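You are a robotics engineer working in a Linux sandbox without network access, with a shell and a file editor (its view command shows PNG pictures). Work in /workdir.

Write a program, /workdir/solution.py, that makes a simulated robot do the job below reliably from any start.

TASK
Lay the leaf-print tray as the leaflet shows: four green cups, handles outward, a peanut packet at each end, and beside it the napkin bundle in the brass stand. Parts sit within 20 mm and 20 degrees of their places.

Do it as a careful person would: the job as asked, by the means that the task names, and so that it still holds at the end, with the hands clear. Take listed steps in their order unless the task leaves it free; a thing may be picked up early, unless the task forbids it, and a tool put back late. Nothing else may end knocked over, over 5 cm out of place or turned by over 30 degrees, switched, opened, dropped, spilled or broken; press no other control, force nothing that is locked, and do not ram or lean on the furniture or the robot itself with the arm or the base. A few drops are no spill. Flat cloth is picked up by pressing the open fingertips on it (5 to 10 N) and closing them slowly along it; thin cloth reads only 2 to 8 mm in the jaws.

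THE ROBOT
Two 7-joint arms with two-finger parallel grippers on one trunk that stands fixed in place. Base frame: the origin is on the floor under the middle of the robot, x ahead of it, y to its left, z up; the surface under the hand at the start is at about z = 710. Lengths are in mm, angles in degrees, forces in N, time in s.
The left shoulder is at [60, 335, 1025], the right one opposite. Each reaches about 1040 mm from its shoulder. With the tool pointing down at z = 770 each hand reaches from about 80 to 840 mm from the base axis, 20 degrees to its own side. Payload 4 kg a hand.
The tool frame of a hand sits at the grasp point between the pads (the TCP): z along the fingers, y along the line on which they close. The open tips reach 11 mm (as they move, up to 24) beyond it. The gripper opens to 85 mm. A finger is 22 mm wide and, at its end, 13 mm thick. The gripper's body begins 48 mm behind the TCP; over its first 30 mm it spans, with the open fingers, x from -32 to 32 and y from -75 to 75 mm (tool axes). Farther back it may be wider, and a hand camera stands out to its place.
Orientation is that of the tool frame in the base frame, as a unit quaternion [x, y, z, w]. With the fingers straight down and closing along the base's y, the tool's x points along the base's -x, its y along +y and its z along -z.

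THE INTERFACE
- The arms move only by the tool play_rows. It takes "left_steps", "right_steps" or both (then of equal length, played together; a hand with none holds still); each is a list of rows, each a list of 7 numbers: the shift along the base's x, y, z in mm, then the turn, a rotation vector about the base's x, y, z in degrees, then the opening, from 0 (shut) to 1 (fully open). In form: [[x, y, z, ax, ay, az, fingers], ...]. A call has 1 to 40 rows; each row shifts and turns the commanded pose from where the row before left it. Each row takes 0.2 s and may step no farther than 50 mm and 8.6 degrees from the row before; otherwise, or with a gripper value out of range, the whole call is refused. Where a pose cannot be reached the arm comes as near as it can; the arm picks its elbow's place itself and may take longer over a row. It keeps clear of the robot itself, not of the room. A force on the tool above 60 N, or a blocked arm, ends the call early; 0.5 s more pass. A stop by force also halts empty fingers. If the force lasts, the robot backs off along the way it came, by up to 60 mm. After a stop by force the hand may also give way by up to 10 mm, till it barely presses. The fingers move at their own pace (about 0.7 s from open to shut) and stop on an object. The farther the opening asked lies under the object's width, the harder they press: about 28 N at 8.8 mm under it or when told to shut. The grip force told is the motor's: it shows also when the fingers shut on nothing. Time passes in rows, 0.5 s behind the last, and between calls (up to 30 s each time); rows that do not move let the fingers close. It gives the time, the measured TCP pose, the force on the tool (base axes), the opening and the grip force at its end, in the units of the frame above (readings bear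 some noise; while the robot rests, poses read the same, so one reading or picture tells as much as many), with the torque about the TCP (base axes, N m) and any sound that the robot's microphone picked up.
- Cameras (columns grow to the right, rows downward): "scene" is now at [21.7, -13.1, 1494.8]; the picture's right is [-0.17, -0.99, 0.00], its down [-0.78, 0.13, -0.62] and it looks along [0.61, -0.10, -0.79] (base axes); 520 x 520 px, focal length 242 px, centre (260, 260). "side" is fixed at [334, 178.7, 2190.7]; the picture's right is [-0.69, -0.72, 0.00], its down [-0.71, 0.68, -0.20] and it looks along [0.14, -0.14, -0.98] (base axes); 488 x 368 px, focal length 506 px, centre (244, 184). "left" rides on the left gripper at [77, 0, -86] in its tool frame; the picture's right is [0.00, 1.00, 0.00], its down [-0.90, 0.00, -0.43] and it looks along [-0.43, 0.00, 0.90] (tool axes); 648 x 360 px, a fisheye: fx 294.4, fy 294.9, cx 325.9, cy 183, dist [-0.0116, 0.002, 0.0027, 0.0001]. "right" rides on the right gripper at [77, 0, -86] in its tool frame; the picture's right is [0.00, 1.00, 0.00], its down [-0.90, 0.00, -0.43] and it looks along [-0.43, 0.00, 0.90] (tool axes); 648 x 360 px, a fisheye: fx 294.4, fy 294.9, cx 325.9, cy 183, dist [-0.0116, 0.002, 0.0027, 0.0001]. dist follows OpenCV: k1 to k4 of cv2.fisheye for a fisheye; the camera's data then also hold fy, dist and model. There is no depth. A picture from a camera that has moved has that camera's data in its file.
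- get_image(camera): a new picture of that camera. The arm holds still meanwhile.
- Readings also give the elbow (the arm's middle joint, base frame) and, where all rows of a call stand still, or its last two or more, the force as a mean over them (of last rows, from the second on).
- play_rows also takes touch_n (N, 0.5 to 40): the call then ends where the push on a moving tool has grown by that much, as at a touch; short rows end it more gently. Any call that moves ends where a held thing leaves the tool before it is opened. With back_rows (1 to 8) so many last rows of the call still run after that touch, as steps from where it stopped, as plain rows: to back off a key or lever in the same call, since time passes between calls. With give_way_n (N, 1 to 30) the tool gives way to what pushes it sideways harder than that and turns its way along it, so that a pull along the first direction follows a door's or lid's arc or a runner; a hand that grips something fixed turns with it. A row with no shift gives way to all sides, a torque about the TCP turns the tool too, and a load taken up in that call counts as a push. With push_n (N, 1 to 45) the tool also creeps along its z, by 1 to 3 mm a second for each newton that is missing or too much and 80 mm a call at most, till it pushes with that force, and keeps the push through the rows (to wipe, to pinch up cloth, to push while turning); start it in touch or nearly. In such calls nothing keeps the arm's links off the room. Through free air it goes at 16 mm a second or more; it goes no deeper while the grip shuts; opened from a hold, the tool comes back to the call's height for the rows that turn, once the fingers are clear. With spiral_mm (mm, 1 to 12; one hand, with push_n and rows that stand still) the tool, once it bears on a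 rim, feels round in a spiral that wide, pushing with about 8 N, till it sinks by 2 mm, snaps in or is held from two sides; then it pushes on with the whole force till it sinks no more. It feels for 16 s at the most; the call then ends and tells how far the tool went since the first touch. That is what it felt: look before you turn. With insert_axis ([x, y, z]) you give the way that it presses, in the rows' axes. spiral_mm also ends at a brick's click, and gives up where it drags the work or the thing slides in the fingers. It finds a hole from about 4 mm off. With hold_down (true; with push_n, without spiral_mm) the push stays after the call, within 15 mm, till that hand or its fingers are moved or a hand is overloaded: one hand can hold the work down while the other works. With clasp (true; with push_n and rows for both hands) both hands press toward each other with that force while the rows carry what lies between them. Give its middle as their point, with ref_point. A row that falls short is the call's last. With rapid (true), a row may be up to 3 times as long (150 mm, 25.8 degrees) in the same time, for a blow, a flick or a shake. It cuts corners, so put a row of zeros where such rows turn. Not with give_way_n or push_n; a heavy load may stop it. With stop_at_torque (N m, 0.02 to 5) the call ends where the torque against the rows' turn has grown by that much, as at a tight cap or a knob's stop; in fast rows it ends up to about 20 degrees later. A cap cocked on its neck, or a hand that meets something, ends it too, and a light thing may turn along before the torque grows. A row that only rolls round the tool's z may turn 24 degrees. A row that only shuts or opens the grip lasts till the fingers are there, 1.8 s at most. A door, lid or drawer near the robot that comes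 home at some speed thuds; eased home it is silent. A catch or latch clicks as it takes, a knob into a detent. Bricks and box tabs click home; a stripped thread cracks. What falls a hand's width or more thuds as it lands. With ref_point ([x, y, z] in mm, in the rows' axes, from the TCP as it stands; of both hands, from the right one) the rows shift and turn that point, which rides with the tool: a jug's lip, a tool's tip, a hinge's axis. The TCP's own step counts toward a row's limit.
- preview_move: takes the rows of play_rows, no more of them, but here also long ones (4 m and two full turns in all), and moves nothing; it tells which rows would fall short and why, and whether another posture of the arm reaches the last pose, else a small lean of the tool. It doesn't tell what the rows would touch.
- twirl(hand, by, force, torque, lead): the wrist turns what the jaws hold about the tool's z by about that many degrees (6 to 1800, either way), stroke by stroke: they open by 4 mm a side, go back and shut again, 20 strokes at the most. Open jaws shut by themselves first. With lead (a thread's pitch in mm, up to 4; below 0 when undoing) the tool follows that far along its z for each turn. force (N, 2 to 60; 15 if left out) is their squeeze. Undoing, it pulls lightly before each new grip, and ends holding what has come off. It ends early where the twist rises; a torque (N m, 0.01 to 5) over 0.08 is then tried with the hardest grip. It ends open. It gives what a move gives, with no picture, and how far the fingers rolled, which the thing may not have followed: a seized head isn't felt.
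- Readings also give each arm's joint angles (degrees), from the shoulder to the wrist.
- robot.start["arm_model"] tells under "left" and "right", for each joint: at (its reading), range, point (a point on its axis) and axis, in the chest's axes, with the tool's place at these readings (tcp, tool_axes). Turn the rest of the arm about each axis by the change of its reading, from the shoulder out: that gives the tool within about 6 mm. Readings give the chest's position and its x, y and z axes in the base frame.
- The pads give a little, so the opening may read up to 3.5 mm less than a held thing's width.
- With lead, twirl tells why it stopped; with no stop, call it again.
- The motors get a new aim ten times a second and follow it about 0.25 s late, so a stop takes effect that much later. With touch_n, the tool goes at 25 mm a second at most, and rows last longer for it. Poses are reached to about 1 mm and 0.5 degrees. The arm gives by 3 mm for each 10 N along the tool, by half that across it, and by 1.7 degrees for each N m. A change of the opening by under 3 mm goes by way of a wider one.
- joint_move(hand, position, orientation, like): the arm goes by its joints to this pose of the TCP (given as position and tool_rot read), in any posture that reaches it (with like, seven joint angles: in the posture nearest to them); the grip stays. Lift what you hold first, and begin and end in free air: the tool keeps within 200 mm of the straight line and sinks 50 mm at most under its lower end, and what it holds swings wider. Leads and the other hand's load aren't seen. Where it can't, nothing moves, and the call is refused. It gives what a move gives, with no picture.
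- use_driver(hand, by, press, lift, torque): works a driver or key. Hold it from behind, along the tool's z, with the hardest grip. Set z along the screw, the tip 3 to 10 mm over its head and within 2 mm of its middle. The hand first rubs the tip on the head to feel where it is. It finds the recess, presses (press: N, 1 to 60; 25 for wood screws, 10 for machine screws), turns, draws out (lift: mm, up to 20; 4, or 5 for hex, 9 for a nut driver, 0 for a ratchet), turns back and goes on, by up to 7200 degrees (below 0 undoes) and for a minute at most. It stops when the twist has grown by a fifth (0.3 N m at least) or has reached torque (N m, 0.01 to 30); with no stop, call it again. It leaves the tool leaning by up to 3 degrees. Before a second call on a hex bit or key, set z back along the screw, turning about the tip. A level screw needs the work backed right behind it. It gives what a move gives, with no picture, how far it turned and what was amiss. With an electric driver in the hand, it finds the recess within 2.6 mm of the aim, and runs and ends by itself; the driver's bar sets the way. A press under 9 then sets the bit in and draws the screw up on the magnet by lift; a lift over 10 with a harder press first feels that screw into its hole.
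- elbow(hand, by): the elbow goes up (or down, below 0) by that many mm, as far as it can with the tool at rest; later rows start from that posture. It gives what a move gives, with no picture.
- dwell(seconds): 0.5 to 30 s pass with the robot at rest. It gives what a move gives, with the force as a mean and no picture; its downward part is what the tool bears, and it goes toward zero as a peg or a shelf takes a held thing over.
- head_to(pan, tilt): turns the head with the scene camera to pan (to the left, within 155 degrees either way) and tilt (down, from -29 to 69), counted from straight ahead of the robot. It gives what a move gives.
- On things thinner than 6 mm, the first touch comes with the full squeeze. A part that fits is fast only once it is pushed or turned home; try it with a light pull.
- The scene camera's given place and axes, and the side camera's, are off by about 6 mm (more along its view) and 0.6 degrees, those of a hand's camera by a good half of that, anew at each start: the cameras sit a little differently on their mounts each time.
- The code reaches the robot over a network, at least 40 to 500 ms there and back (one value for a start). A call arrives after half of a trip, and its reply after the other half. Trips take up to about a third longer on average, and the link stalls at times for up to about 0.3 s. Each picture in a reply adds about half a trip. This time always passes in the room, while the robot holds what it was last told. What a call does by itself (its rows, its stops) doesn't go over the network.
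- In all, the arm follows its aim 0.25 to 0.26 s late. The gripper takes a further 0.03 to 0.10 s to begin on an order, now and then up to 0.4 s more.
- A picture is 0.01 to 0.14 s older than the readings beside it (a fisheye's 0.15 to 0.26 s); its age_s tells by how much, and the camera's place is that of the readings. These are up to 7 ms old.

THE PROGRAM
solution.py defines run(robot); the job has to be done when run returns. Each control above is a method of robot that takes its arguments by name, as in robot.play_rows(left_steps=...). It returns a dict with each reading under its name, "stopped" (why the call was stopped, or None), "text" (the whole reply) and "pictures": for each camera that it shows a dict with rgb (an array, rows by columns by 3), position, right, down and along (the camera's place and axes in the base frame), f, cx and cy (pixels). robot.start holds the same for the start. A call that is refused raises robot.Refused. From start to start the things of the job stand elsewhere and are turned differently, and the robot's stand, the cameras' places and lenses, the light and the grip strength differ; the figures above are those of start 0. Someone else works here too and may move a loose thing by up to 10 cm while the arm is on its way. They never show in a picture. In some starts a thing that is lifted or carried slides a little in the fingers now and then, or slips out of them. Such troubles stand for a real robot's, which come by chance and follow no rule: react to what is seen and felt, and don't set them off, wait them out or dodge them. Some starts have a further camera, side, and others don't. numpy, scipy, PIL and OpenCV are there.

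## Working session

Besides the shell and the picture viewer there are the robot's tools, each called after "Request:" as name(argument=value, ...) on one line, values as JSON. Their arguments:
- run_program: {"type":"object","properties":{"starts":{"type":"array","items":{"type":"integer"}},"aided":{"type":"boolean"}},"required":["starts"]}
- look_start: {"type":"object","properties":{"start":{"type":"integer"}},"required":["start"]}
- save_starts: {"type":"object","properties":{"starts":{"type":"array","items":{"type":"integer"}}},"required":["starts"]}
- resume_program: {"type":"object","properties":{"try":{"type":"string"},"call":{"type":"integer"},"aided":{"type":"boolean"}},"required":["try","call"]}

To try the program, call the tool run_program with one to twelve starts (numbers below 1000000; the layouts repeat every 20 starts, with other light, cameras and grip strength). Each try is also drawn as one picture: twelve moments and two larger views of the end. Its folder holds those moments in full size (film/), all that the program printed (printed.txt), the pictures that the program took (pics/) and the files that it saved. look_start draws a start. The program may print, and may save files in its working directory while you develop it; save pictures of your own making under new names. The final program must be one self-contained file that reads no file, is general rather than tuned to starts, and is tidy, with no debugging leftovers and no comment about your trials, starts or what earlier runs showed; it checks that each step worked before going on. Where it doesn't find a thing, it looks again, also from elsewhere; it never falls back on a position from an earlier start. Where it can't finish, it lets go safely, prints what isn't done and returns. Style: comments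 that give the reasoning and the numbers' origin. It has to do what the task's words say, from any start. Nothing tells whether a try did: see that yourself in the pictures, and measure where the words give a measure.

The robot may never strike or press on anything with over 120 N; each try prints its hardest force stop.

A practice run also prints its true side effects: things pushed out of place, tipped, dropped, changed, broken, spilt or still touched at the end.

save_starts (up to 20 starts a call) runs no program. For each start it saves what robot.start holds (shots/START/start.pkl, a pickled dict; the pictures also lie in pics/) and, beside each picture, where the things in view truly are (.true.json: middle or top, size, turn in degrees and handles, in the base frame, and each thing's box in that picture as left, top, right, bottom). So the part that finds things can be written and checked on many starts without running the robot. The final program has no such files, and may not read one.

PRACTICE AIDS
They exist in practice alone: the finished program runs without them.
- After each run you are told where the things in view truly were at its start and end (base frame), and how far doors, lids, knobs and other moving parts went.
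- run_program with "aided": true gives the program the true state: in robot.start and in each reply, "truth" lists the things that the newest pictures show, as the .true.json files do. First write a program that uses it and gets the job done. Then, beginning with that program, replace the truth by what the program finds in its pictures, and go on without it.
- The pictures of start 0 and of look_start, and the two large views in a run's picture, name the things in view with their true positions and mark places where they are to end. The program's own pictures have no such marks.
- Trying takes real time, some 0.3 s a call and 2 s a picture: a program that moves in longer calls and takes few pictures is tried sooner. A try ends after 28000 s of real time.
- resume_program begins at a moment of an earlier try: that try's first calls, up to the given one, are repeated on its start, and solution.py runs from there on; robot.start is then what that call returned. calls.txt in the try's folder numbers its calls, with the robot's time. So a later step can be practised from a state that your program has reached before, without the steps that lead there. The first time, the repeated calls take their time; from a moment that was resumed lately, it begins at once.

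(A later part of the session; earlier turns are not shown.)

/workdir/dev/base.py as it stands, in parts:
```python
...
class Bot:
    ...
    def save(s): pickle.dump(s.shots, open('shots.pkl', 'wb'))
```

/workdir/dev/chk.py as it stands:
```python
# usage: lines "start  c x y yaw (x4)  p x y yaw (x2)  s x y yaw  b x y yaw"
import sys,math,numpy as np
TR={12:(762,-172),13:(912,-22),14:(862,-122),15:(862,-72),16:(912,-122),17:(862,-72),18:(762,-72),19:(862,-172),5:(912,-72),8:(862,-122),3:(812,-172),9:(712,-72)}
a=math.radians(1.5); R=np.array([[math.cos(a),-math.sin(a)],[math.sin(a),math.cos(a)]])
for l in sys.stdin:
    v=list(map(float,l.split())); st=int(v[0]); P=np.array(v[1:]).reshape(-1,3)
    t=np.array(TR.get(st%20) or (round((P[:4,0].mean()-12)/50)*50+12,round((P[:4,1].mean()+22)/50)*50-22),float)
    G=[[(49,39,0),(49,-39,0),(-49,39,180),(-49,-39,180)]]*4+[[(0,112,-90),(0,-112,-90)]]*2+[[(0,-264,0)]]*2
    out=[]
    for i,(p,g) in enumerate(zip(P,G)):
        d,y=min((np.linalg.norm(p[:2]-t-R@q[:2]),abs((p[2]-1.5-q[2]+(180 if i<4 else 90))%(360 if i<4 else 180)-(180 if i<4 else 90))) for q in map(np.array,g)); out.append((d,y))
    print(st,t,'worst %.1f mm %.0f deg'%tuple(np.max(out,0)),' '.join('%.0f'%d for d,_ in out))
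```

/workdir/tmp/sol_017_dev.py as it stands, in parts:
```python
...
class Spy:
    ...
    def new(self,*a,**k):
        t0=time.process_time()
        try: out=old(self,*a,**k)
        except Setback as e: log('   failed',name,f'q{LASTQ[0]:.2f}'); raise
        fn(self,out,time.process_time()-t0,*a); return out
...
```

Request:
run_program(starts=[6012,6013,6014,6015,6016,6017,6018,6019,6022,6025,6028,6031])

```text
start 6012: the program ran to its end; ended at 566 s after 275 calls; force stops 0; side effects: none; picture: runs/038_start6012/film.png
truly, at the start (base frame, mm): green cup middle [564.0, -184.0, 750.0], turned -113.0 degrees; green cup middle [590.0, -341.0, 745.0], turned 36.0 degrees; green cup middle [391.0, -205.0, 750.0], turned 94.0 degrees; green cup middle [416.0, -406.0, 745.0], turned -157.0 degrees; peanut packet middle [475.0, 107.0, 728.0], turned -87.0 degrees; peanut packet middle [475.0, 23.0, 728.0], turned -92.0 degrees; brass napkin stand middle [475.0, -47.0, 752.0], turned 0.0 degrees; napkin bundle middle [475.0, -105.0, 770.0], turned 0.0 degrees; snack board middle [475.0, -120.0, 727.0], turned -90.0 degrees; teaspoon middle [700.0, -525.0, 717.0], turned 5.0 degrees; leaflet middle [830.0, 222.0, 830.0], turned -90.0 degrees; placemat middle [757.0, -175.0, 710.0]; leaf-print serving tray middle [762.0, -172.0, 720.0], turned -89.0 degrees; teaspoon middle [705.0, -575.0, 717.0], turned -4.0 degrees
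truly, at the end (base frame, mm): green cup middle [713.0, -131.0, 746.0], turned -178.0 degrees; green cup middle [816.0, -128.0, 746.0], turned 4.0 degrees; green cup middle [715.0, -210.0, 746.0], turned 174.0 degrees; green cup middle [817.0, -208.0, 746.0], turned 3.0 degrees; peanut packet middle [775.0, -283.0, 724.0], turned -88.0 degrees; peanut packet middle [770.0, -52.0, 724.0], turned -89.0 degrees; brass napkin stand middle [778.0, -431.0, 744.0], turned 2.0 degrees; napkin bundle middle [779.0, -432.0, 766.0], turned 1.0 degrees; paper napkin middle [677.0, 611.0, 742.0]; paper napkin middle [682.0, 602.0, 743.0]; paper napkin middle [681.0, 614.0, 743.0]; zip bag middle [690.0, 613.0, 739.0]; snack packet middle [712.0, 527.0, 743.0], turned 89.0 degrees; napkin holder middle [672.0, 654.0, 727.0], turned 39.0 degrees; snack packet middle [712.0, 526.0, 724.0], turned 90.0 degrees
Looking again: the hand met something on its way to the packet
The tray is laid.

start 6013: the program ran to its end; ended at 610 s after 270 calls; force stops 0; side effects: none; picture: runs/038_start6013/film.png
truly, at the start (base frame, mm): green cup middle [697.0, -63.0, 750.0], turned 37.0 degrees; green cup middle [711.0, -160.0, 750.0], turned 5.0 degrees; green cup middle [549.0, -72.0, 750.0], turned -66.0 degrees; green cup middle [508.0, -230.0, 744.0], turned -170.0 degrees; peanut packet middle [645.0, 295.0, 724.0], turned -162.0 degrees; peanut packet middle [615.0, 156.0, 728.0], turned -90.0 degrees; brass napkin stand middle [617.0, 86.0, 752.0], turned 2.0 degrees; napkin bundle middle [618.0, 29.0, 770.0], turned 2.0 degrees; snack board middle [619.0, 14.0, 727.0], turned -88.0 degrees
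truly, at the end (base frame, mm): green cup middle [965.0, 21.0, 746.0], turned 2.0 degrees; green cup middle [967.0, -58.0, 746.0], turned 2.0 degrees; green cup middle [863.0, 18.0, 746.0], turned 180.0 degrees; green cup middle [863.0, -60.0, 746.0], turned 180.0 degrees; peanut packet middle [912.0, 93.0, 724.0], turned -89.0 degrees; peanut packet middle [919.0, -136.0, 724.0], turned -90.0 degrees; brass napkin stand middle [920.0, -285.0, 744.0], turned 1.0 degrees; napkin bundle middle [920.0, -284.0, 766.0], turned 1.0 degrees
The tray is laid.

start 6014: the program ran to its end; ended at 695 s after 302 calls; force stops 0; side effects: none; picture: runs/038_start6014/film.png
truly, at the start (base frame, mm): green cup middle [680.0, -129.0, 748.0], turned 135.0 degrees; green cup middle [668.0, -333.0, 750.0], turned -46.0 degrees; green cup middle [508.0, -131.0, 750.0], turned -132.0 degrees; green cup middle [487.0, -289.0, 750.0], turned -93.0 degrees; peanut packet middle [662.0, 211.0, 723.0], turned -80.0 degrees; peanut packet middle [645.0, 83.0, 728.0], turned -93.0 degrees; brass napkin stand middle [575.0, 3.0, 752.0], turned 0.0 degrees; napkin bundle middle [575.0, -55.0, 770.0], turned 0.0 degrees; snack board middle [575.0, -70.0, 727.0], turned -90.0 degrees
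truly, at the end (base frame, mm): green cup middle [811.0, -84.0, 746.0], turned -177.0 degrees; green cup middle [913.0, -81.0, 746.0], turned 3.0 degrees; green cup middle [811.0, -162.0, 746.0], turned -180.0 degrees; green cup middle [916.0, -160.0, 746.0], turned -2.0 degrees; peanut packet middle [867.0, -8.0, 724.0], turned -85.0 degrees; peanut packet middle [869.0, -235.0, 724.0], turned -89.0 degrees; brass napkin stand middle [871.0, -385.0, 744.0], turned 2.0 degrees; napkin bundle middle [874.0, -384.0, 766.0], turned 2.0 degrees
Looking again: no hold of the cup
Looking again: no hold of the packet
The tray is laid.

start 6015: the program ran to its end; ended at 580 s after 234 calls; force stops 0; side effects: none; picture: runs/038_start6015/film.png
truly, at the start (base frame, mm): green cup middle [675.0, -97.0, 750.0], turned 32.0 degrees; green cup middle [694.0, -266.0, 744.0], turned -5.0 degrees; green cup middle [495.0, -85.0, 750.0], turned -123.0 degrees; green cup middle [552.0, -228.0, 750.0], turned -161.0 degrees; peanut packet middle [599.0, 235.0, 728.0], turned -40.0 degrees; peanut packet middle [575.0, 123.0, 728.0], turned -91.0 degrees; brass napkin stand middle [576.0, 53.0, 752.0], turned 1.0 degrees; napkin bundle middle [576.0, -5.0, 770.0], turned 1.0 degrees; snack board middle [576.0, -20.0, 727.0], turned -89.0 degrees
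truly, at the end (base frame, mm): green cup middle [917.0, -110.0, 746.0], turned 0.0 degrees; green cup middle [914.0, -31.0, 746.0], turned 0.0 degrees; green cup middle [812.0, -32.0, 746.0], turned -179.0 degrees; green cup middle [810.0, -108.0, 746.0], turned 178.0 degrees; peanut packet middle [871.0, -184.0, 724.0], turned -89.0 degrees; peanut packet middle [857.0, 43.0, 724.0], turned -93.0 degrees; brass napkin stand middle [874.0, -332.0, 744.0], turned 2.0 degrees; napkin bundle middle [874.0, -334.0, 766.0], turned 2.0 degrees
The tray is laid.

start 6016: the program ran to its end; ended at 686 s after 310 calls; force stops 0; side effects: none; picture: runs/038_start6016/film.png
truly, at the start (base frame, mm): green cup middle [736.0, -200.0, 749.0], turned -137.0 degrees; green cup middle [704.0, -299.0, 750.0], turned 161.0 degrees; green cup middle [518.0, -164.0, 745.0], turned 114.0 degrees; green cup middle [515.0, -341.0, 745.0], turned 104.0 degrees; peanut packet middle [614.0, 172.0, 728.0], turned 91.0 degrees; peanut packet middle [634.0, 63.0, 728.0], turned -92.0 degrees; brass napkin stand middle [634.0, -7.0, 752.0], turned 0.0 degrees; napkin bundle middle [633.0, -65.0, 770.0], turned 0.0 degrees; snack board middle [633.0, -80.0, 727.0], turned -90.0 degrees; teaspoon middle [850.0, -475.0, 717.0], turned 5.0 degrees
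truly, at the end (base frame, mm): green cup middle [860.0, -82.0, 746.0], turned -176.0 degrees; green cup middle [862.0, -159.0, 746.0], turned -179.0 degrees; green cup middle [960.0, -77.0, 746.0], turned 5.0 degrees; green cup middle [965.0, -157.0, 746.0], turned 4.0 degrees; peanut packet middle [912.0, -6.0, 724.0], turned -91.0 degrees; peanut packet middle [914.0, -230.0, 724.0], turned -85.0 degrees; brass napkin stand middle [921.0, -383.0, 744.0], turned 1.0 degrees; napkin bundle middle [920.0, -384.0, 766.0], turned 1.0 degrees
Looking again: the hand met something on its way to the packet
The tray is laid.

start 6017: the program ran to its end; ended at 587 s after 270 calls; force stops 0; side effects: none; picture: runs/038_start6017/film.png
truly, at the start (base frame, mm): green cup middle [679.0, -97.0, 748.0], turned 166.0 degrees; green cup middle [662.0, -182.0, 750.0], turned 5.0 degrees; green cup middle [464.0, -70.0, 748.0], turned -50.0 degrees; green cup middle [489.0, -288.0, 747.0], turned 162.0 degrees; peanut packet middle [622.0, 212.0, 728.0], turned 87.0 degrees; peanut packet middle [586.0, 128.0, 728.0], turned -96.0 degrees; brass napkin stand middle [581.0, 58.0, 752.0], turned -4.0 degrees; napkin bundle middle [577.0, 0.0, 770.0], turned -4.0 degrees; snack board middle [576.0, -15.0, 727.0], turned -94.0 degrees
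truly, at the end (base frame, mm): green cup middle [810.0, -31.0, 746.0], turned -179.0 degrees; green cup middle [915.0, -29.0, 746.0], turned 2.0 degrees; green cup middle [914.0, -108.0, 746.0], turned 0.0 degrees; green cup middle [812.0, -108.0, 746.0], turned 179.0 degrees; peanut packet middle [863.0, 46.0, 724.0], turned -89.0 degrees; peanut packet middle [870.0, -185.0, 724.0], turned -89.0 degrees; brass napkin stand middle [871.0, -333.0, 744.0], turned 1.0 degrees; napkin bundle middle [872.0, -335.0, 766.0], turned 1.0 degrees
The tray is laid.

start 6018: the program ran to its end; ended at 561 s after 250 calls; force stops 0; side effects: none; picture: runs/038_start6018/film.png
truly, at the start (base frame, mm): green cup middle [558.0, -123.0, 750.0], turned 95.0 degrees; green cup middle [597.0, -259.0, 745.0], turned -66.0 degrees; green cup middle [386.0, -88.0, 750.0], turned -128.0 degrees; green cup middle [450.0, -288.0, 750.0], turned -101.0 degrees; peanut packet middle [475.0, 207.0, 728.0], turned -87.0 degrees; peanut packet middle [475.0, 123.0, 728.0], turned -92.0 degrees; brass napkin stand middle [475.0, 53.0, 752.0], turned 0.0 degrees; napkin bundle middle [475.0, -5.0, 770.0], turned 0.0 degrees; snack board middle [475.0, -20.0, 727.0], turned -90.0 degrees; placemat middle [757.0, -75.0, 710.0]; leaf-print serving tray middle [762.0, -72.0, 720.0], turned -89.0 degrees; teaspoon middle [700.0, -425.0, 717.0], turned 5.0 degrees; leaflet middle [839.0, 327.0, 830.0], turned -91.0 degrees
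truly, at the end (base frame, mm): green cup middle [816.0, -107.0, 746.0], turned 2.0 degrees; green cup middle [817.0, -30.0, 746.0], turned 3.0 degrees; green cup middle [711.0, -31.0, 746.0], turned 180.0 degrees; green cup middle [712.0, -110.0, 746.0], turned 178.0 degrees; peanut packet middle [769.0, -183.0, 724.0], turned -90.0 degrees; peanut packet middle [763.0, 46.0, 724.0], turned -89.0 degrees; brass napkin stand middle [768.0, -333.0, 744.0], turned 1.0 degrees; napkin bundle middle [771.0, -333.0, 766.0], turned 1.0 degrees; snack packet middle [712.0, 627.0, 743.0], turned 89.0 degrees; paper napkin middle [682.0, 702.0, 743.0]; paper napkin middle [677.0, 711.0, 742.0]
The tray is laid.

start 6019: the program ran to its end; ended at 573 s after 245 calls; force stops 0; side effects: none; picture: runs/038_start6019/film.png
truly, at the start (base frame, mm): green cup middle [602.0, -168.0, 750.0], turned 175.0 degrees; green cup middle [611.0, -293.0, 750.0], turned 101.0 degrees; green cup middle [470.0, -127.0, 746.0], turned -78.0 degrees; green cup middle [493.0, -344.0, 750.0], turned 33.0 degrees; peanut packet middle [594.0, 134.0, 728.0], turned -89.0 degrees; peanut packet middle [591.0, 50.0, 728.0], turned -94.0 degrees; brass napkin stand middle [589.0, -20.0, 752.0], turned -2.0 degrees; napkin bundle middle [588.0, -78.0, 770.0], turned -2.0 degrees; snack board middle [587.0, -93.0, 727.0], turned -92.0 degrees; teaspoon middle [800.0, -525.0, 717.0], turned 5.0 degrees; teaspoon middle [805.0, -575.0, 717.0], turned -4.0 degrees; placemat middle [857.0, -175.0, 710.0]; leaf-print serving tray middle [862.0, -172.0, 720.0], turned -89.0 degrees
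truly, at the end (base frame, mm): green cup middle [814.0, -132.0, 746.0], turned -180.0 degrees; green cup middle [811.0, -213.0, 746.0], turned -180.0 degrees; green cup middle [915.0, -209.0, 746.0], turned 1.0 degrees; green cup middle [917.0, -131.0, 746.0], turned 1.0 degrees; peanut packet middle [869.0, -286.0, 724.0], turned -89.0 degrees; peanut packet middle [867.0, -56.0, 724.0], turned -89.0 degrees; brass napkin stand middle [872.0, -434.0, 744.0], turned 1.0 degrees; napkin bundle middle [873.0, -434.0, 766.0], turned 1.0 degrees
The tray is laid.

start 6022: the program ran to its end; ended at 596 s after 284 calls; force stops 0; side effects: none; picture: runs/038_start6022/film.png
truly, at the start (base frame, mm): green cup middle [586.0, -120.0, 750.0], turned -104.0 degrees; green cup middle [633.0, -244.0, 745.0], turned -51.0 degrees; green cup middle [444.0, -80.0, 750.0], turned 48.0 degrees; green cup middle [452.0, -232.0, 750.0], turned 74.0 degrees; peanut packet middle [580.0, 261.0, 724.0], turned -19.0 degrees; peanut packet middle [534.0, 126.0, 728.0], turned -95.0 degrees; brass napkin stand middle [530.0, 56.0, 752.0], turned -3.0 degrees; napkin bundle middle [527.0, -2.0, 770.0], turned -3.0 degrees; snack board middle [527.0, -17.0, 727.0], turned -93.0 degrees; teaspoon middle [750.0, -425.0, 717.0], turned 5.0 degrees; placemat middle [808.0, -75.0, 710.0]
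truly, at the end (base frame, mm): green cup middle [762.0, -33.0, 746.0], turned 179.0 degrees; green cup middle [865.0, -32.0, 746.0], turned 0.0 degrees; green cup middle [868.0, -109.0, 746.0], turned 2.0 degrees; green cup middle [764.0, -112.0, 746.0], turned 178.0 degrees; peanut packet middle [814.0, 44.0, 724.0], turned -89.0 degrees; peanut packet middle [819.0, -187.0, 724.0], turned -89.0 degrees; brass napkin stand middle [821.0, -335.0, 744.0], turned 2.0 degrees; napkin bundle middle [822.0, -335.0, 766.0], turned 2.0 degrees
The tray is laid.

start 6025: the program ran to its end; ended at 595 s after 284 calls; force stops 0; side effects: none; picture: runs/038_start6025/film.png
truly, at the start (base frame, mm): green cup middle [710.0, -105.0, 750.0], turned 113.0 degrees; green cup middle [707.0, -275.0, 750.0], turned -74.0 degrees; green cup middle [511.0, -92.0, 746.0], turned -96.0 degrees; green cup middle [558.0, -278.0, 749.0], turned 135.0 degrees; peanut packet middle [653.0, 253.0, 728.0], turned 84.0 degrees; peanut packet middle [625.0, 136.0, 728.0], turned -92.0 degrees; brass napkin stand middle [625.0, 66.0, 752.0], turned 0.0 degrees; napkin bundle middle [624.0, 8.0, 770.0], turned 0.0 degrees; snack board middle [624.0, -7.0, 727.0], turned -90.0 degrees; teaspoon middle [850.0, -425.0, 717.0], turned 5.0 degrees; placemat middle [907.0, -75.0, 710.0]; leaf-print serving tray middle [912.0, -72.0, 720.0], turned -89.0 degrees; teaspoon middle [855.0, -475.0, 717.0], turned -4.0 degrees
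truly, at the end (base frame, mm): green cup middle [968.0, -106.0, 746.0], turned 2.0 degrees; green cup middle [967.0, -29.0, 746.0], turned 3.0 degrees; green cup middle [865.0, -109.0, 746.0], turned -178.0 degrees; green cup middle [864.0, -30.0, 746.0], turned -179.0 degrees; peanut packet middle [917.0, 46.0, 724.0], turned -87.0 degrees; peanut packet middle [919.0, -180.0, 724.0], turned -89.0 degrees; brass napkin stand middle [923.0, -331.0, 744.0], turned 1.0 degrees; napkin bundle middle [922.0, -332.0, 766.0], turned 1.0 degrees
The tray is laid.

start 6028: the program ran to its end; ended at 569 s after 282 calls; force stops 0; side effects: none; picture: runs/038_start6028/film.png
truly, at the start (base frame, mm): green cup middle [639.0, -137.0, 750.0], turned 130.0 degrees; green cup middle [672.0, -257.0, 748.0], turned 171.0 degrees; green cup middle [464.0, -132.0, 748.0], turned -52.0 degrees; green cup middle [490.0, -321.0, 747.0], turned 153.0 degrees; peanut packet middle [577.0, 200.0, 728.0], turned -103.0 degrees; peanut packet middle [571.0, 102.0, 728.0], turned -93.0 degrees; brass napkin stand middle [570.0, 32.0, 752.0], turned -1.0 degrees; napkin bundle middle [570.0, -26.0, 770.0], turned -1.0 degrees; snack board middle [569.0, -41.0, 727.0], turned -91.0 degrees
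truly, at the end (base frame, mm): green cup middle [916.0, -158.0, 746.0], turned -1.0 degrees; green cup middle [809.0, -82.0, 746.0], turned -178.0 degrees; green cup middle [912.0, -77.0, 746.0], turned 10.0 degrees; green cup middle [811.0, -159.0, 746.0], turned 177.0 degrees; peanut packet middle [860.0, -3.0, 724.0], turned -87.0 degrees; peanut packet middle [866.0, -234.0, 724.0], turned -89.0 degrees; brass napkin stand middle [870.0, -384.0, 744.0], turned 2.0 degrees; napkin bundle middle [872.0, -383.0, 766.0], turned 2.0 degrees
Looking again: no hold of the stand
The tray is laid.

start 6031: the program ran to its end; ended at 601 s after 254 calls; force stops 0; side effects: none; picture: runs/038_start6031/film.png
truly, at the start (base frame, mm): green cup middle [563.0, -202.0, 750.0], turned -68.0 degrees; green cup middle [536.0, -395.0, 748.0], turned 15.0 degrees; green cup middle [374.0, -206.0, 749.0], turned 38.0 degrees; green cup middle [356.0, -362.0, 744.0], turned 170.0 degrees; peanut packet middle [486.0, 137.0, 728.0], turned -109.0 degrees; peanut packet middle [475.0, 23.0, 728.0], turned -92.0 degrees; brass napkin stand middle [475.0, -47.0, 752.0], turned 0.0 degrees; napkin bundle middle [475.0, -105.0, 770.0], turned 0.0 degrees; snack board middle [475.0, -120.0, 727.0], turned -90.0 degrees; placemat middle [757.0, -175.0, 710.0]; leaf-print serving tray middle [762.0, -172.0, 719.0], turned -89.0 degrees
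truly, at the end (base frame, mm): green cup middle [816.0, -208.0, 746.0], turned 0.0 degrees; green cup middle [813.0, -128.0, 746.0], turned 5.0 degrees; green cup middle [714.0, -131.0, 746.0], turned 180.0 degrees; green cup middle [712.0, -210.0, 746.0], turned 177.0 degrees; peanut packet middle [768.0, -286.0, 724.0], turned -89.0 degrees; peanut packet middle [761.0, -57.0, 724.0], turned -88.0 degrees; brass napkin stand middle [772.0, -434.0, 744.0], turned 2.0 degrees; napkin bundle middle [772.0, -434.0, 766.0], turned 2.0 degrees; paper napkin middle [677.0, 611.0, 742.0]; paper napkin middle [682.0, 602.0, 743.0]; paper napkin middle [681.0, 614.0, 743.0]; zip bag middle [690.0, 613.0, 739.0]; snack packet middle [712.0, 527.0, 743.0], turned 89.0 degrees; napkin holder middle [672.0, 654.0, 727.0], turned 39.0 degrees; snack packet middle [712.0, 526.0, 724.0], turned 90.0 degrees
The tray is laid.
```

```bash
cd /workdir; python3 dev/chk.py <<'EOF'
6012 713 -131 -178 816 -128 4 715 -210 174 817 -208 3 775 -283 -88 770 -52 -89 778 -431 2 779 -432 1
6013 965 21 2 967 -58 2 863 18 180 863 -60 180 912 93 -89 919 -136 -90 920 -285 1 920 -284 1
6014 811 -84 -177 913 -81 3 811 -162 -180 916 -160 -2 867 -8 -85 869 -235 -89 871 -385 2 874 -384 2
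6015 917 -110 0 914 -31 0 812 -32 -179 810 -108 178 871 -184 -89 857 43 -93 874 -332 2 874 -334 2
6016 860 -82 -176 862 -159 -179 960 -77 5 965 -157 4 912 -6 -91 914 -230 -85 921 -383 1 920 -384 1
6017 810 -31 -179 915 -29 2 914 -108 0 812 -108 179 863 46 -89 870 -185 -89 871 -333 1 872 -335 1
6018 816 -107 2 817 -30 3 711 -31 180 712 -110 178 769 -183 -90 763 46 -89 768 -333 1 771 -333 1
6019 814 -132 -180 811 -213 -180 915 -209 1 917 -131 1 869 -286 -89 867 -56 -89 872 -434 1 873 -434 1
6022 762 -33 179 865 -32 0 868 -109 2 764 -112 178 814 44 -89 819 -187 -89 821 -335 2 822 -335 2
6025 968 -106 2 967 -29 3 865 -109 -178 864 -30 -179 917 46 -87 919 -180 -89 923 -331 1 922 -332 1
6028 916 -158 -1 809 -82 -178 912 -77 10 811 -159 177 860 -3 -87 866 -234 -89 870 -384 2 872 -383 2
6031 816 -208 0 813 -128 5 714 -131 180 712 -210 177 768 -286 -89 761 -57 -88 772 -434 2 772 -434 2
EOF
ls runs/038_start6012/film | tail -3; for s in 6012 6016; do cat runs/038_start$s/calls.txt | awk '{printf "%s:%s:%s ", $1,$2,substr($4,1,4)}' | tr ' ' '\n' | tail -85 | head -50 | tr '\n' ' '; echo; done
```

```text
6012 [ 762. -172.] worst 13.6 mm 8 deg 3 7 2 5 10 14 10 11
6013 [912. -22.] worst 5.7 mm 2 deg 6 5 3 2 4 5 1 2
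6014 [ 862. -122.] worst 8.2 mm 4 deg 1 3 3 4 8 4 2 5
6015 [862. -72.] worst 6.4 mm 4 deg 5 4 2 6 6 4 6 5
6016 [ 912. -122.] worst 5.0 mm 4 deg 3 4 5 4 5 4 4 2
6017 [862. -72.] worst 7.2 mm 2 deg 4 6 3 5 7 5 4 3
6018 [762. -72.] worst 7.2 mm 4 deg 5 7 3 3 4 7 3 4
6019 [ 862. -172.] worst 8.9 mm 2 deg 3 3 3 7 5 9 4 5
6022 [812. -72.] worst 6.4 mm 4 deg 1 5 6 0 6 5 2 3
6025 [912. -72.] worst 10.0 mm 2 deg 7 8 3 5 10 6 6 5
6028 [ 862. -122.] worst 7.1 mm 8 deg 4 4 5 4 7 1 2 4
6031 [ 762. -172.] worst 4.8 mm 4 deg 4 5 4 3 4 4 4 4
09_381s.png
10_474s.png
11_566s.png
191:392.7:join 192:394.0:play 193:394.1:get_ 194:396.5:join 195:397.7:play 196:397.8:get_ 197:400.8:join 198:402.0:play 199:402.1:get_ 200:415.0:join 201:415.1:prev 202:417.2:play 203:417.3:get_ 204:419.7:play 205:422.7:play 206:424.4:play 207:427.3:play 208:429.7:play 209:434.1:play 210:436.4:play 211:436.5:get_ 212:439.5:play 213:442.3:play 214:444.5:play 215:445.9:play 216:449.5:play 217:451.0:play 218:451.1:get_ 219:454.9:play 220:459.4:join 221:459.5:prev 222:461.5:play 223:461.6:get_ 224:464.1:play 225:467.0:play 226:469.6:play 227:474.1:join 228:475.5:play 229:475.7:get_ 230:479.5:join 231:480.7:play 232:480.8:get_ 233:487.4:join 234:488.6:play 235:488.8:get_ 236:491.1:join 237:492.4:play 238:492.5:get_ 239:495.3:join 240:496.6:play 
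226:493.5:prev 227:495.6:play 228:495.7:get_ 229:498.0:play 230:501.1:play 231:502.7:play 232:505.3:play 233:507.9:play 234:511.3:play 235:513.6:play 236:513.7:get_ 237:516.6:play 238:518.5:play 239:520.3:play 240:522.1:play 241:525.5:play 242:527.0:play 243:527.1:get_ 244:537.3:play 245:542.2:join 246:542.3:prev 247:544.4:play 248:544.5:get_ 249:546.9:play 250:550.0:play 251:551.6:play 252:553.9:play 253:555.9:play 254:556.0:get_ 255:559.8:play 256:562.0:play 257:564.1:play 258:565.5:play 259:569.2:play 260:570.6:play 261:570.7:get_ 262:584.3:play 263:588.1:join 264:592.3:join 265:593.6:play 266:593.8:get_ 267:596.0:join 268:597.2:play 269:597.3:get_ 270:602.2:join 271:603.5:play 272:603.6:get_ 273:611.2:join 274:612.5:play 275:612.6:get_ 
```

View /workdir/runs/038_start6012/film.png

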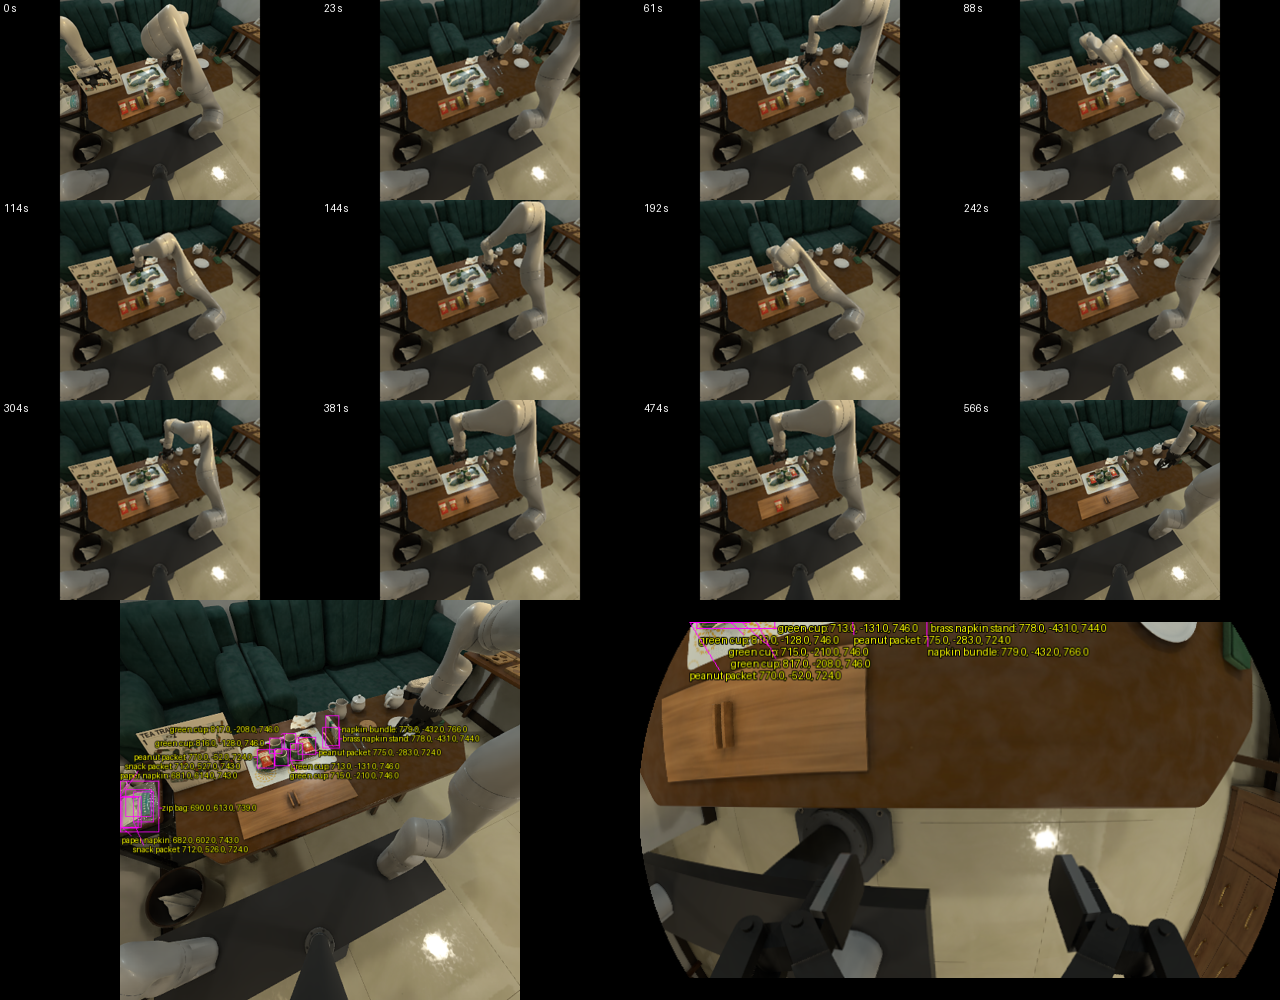

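```bash
cd /workdir; ls runs/038_start6012/pics | grep png | tail -22 | tr '\n' ' '; echo; cat runs/038_start6016/calls.txt | awk '{printf "%s:%s:%s ", $1,$2,substr($4,1,4)}' | tr ' ' '\n' | sed -n 196,228p | tr '\n' ' '; echo; ls runs/038_start6016/pics | grep png | tail -30 | tr '\n' ' '
```

```text
224_right.png 227_right.png 230_right.png 233_right.png 237_right.png 241_right.png 250_right.png 258_right.png 263_right.png 270_right.png 273_right.png 276_right.png 279_right.png 282_right.png 287_right.png 293_right.png 301_right.png 305_right.png 308_right.png 311_right.png 314_right.png 318_right.png 
196:426.7:get_ 197:428.7:join 198:430.0:play 199:430.1:get_ 200:431.9:join 201:433.2:play 202:433.3:get_ 203:447.5:join 204:447.6:prev 205:449.7:play 206:449.8:get_ 207:452.2:play 208:455.3:play 209:458.2:play 210:462.4:join 211:463.9:play 212:464.0:get_ 213:466.6:join 214:467.8:play 215:468.0:get_ 216:472.4:join 217:473.6:play 218:473.8:get_ 219:475.8:join 220:477.0:play 221:477.2:get_ 222:479.0:join 223:480.2:play 224:480.4:get_ 225:493.4:join 226:493.5:prev 227:495.6:play 228:495.7:get_ 
222_right.png 226_right.png 229_right.png 233_right.png 236_right.png 239_right.png 244_right.png 250_right.png 253_right.png 257_right.png 260_right.png 263_right.png 267_right.png 276_right.png 283_right.png 289_right.png 295_right.png 303_right.png 308_left.png 311_left.png 315_left.png 318_left.png 322_left.png 329_left.png 336_left.png 341_right.png 344_right.png 348_right.png 351_right.png 354_right.png 
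```

```bash
cd /workdir; python3 - <<'EOF'
import json,glob,os,numpy as np
from PIL import Image,ImageDraw
def pics(run):
    fs=sorted(glob.glob(f'runs/{run}/pics/*.png'))
    fs=[f for f in fs if not os.path.basename(f).startswith('000')]
    calls=[int(l.split()[0]) for l in open(f'runs/{run}/calls.txt') if 'get_image' in l]
    print(run,len(fs),len(calls))
    return dict(zip(calls,fs))
a=pics('038_start6012'); b=pics('038_start6016')
sel=[a[223],a[239] if 239 in a else a[238],a[min(k for k in a if k>243)],b[206],b[221],b[228]]
W=Image.new('RGB',(648*3,720))
for i,f in enumerate(sel):
    im=Image.open(f).convert('RGB'); ImageDraw.Draw(im).text((5,5),f[5:],fill='yellow'); W.paste(im,(648*(i%3),360*(i//3)))
W.resize((1620,600)).save('tmp/touch038.png')
EOF
```

```text
038_start6012 61 61
038_start6016 68 68
```

View /workdir/tmp/touch038.png

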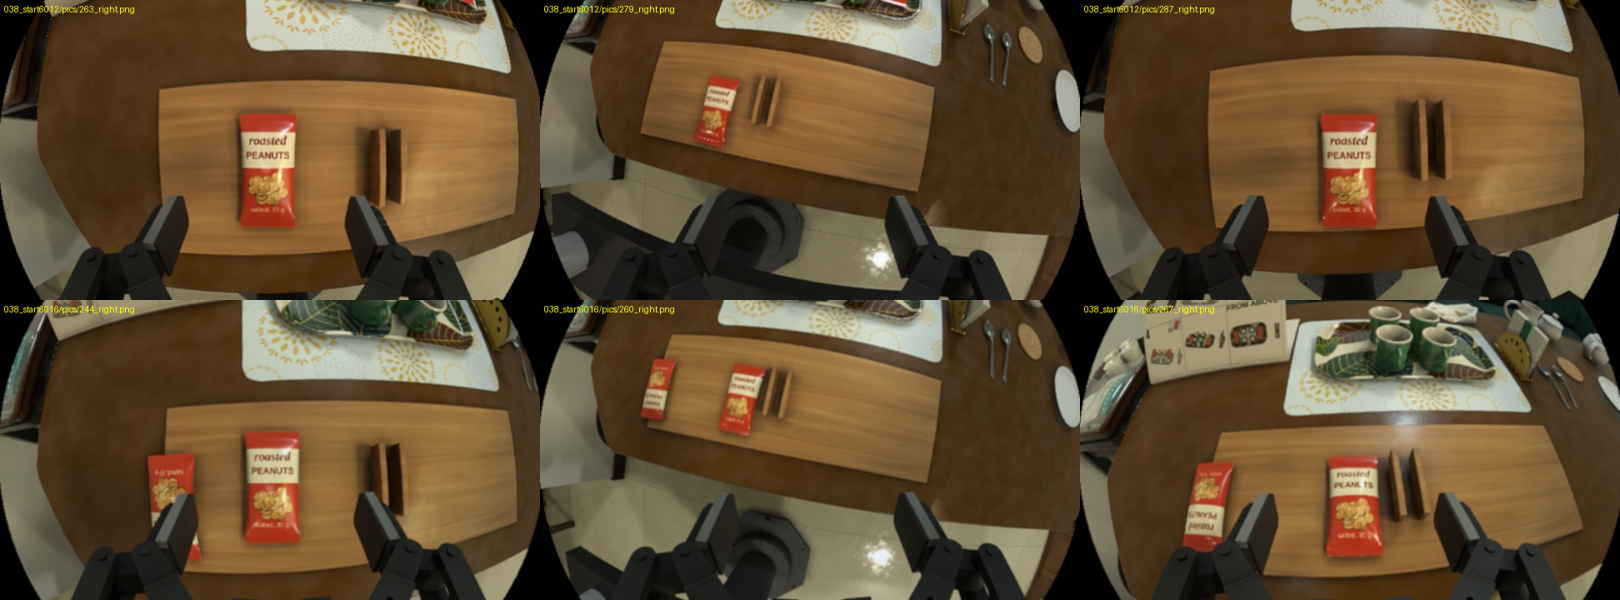

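```bash
cd /workdir; md5sum solution.py runs/037_start6000/solution.py runs/038_start6031/solution.py; grep -n "^import\|^from" solution.py; grep -c "open(\|truth\|pickle" solution.py; cat runs/037_*/printed.txt runs/038_*/printed.txt | sort | uniq -c; grep -l "no hold" runs/03[78]_*/printed.txt | wc -l
```

```text
0c6e9ef0701896cfd4ce17fdcbe381cf  solution.py
0c6e9ef0701896cfd4ce17fdcbe381cf  runs/037_start6000/solution.py
0c6e9ef0701896cfd4ce17fdcbe381cf  runs/038_start6031/solution.py
11:import contextlib
12:import functools
13:import itertools
14:import math
16:import cv2
17:import numpy as np
18:from scipy.optimize import least_squares
19:from scipy.spatial.transform import Rotation
0
      4 Looking again: no hold of the cup
      4 Looking again: no hold of the packet
      1 Looking again: no hold of the stand
      2 Looking again: the hand met something on its way to the packet
     24 The tray is laid.
7
```

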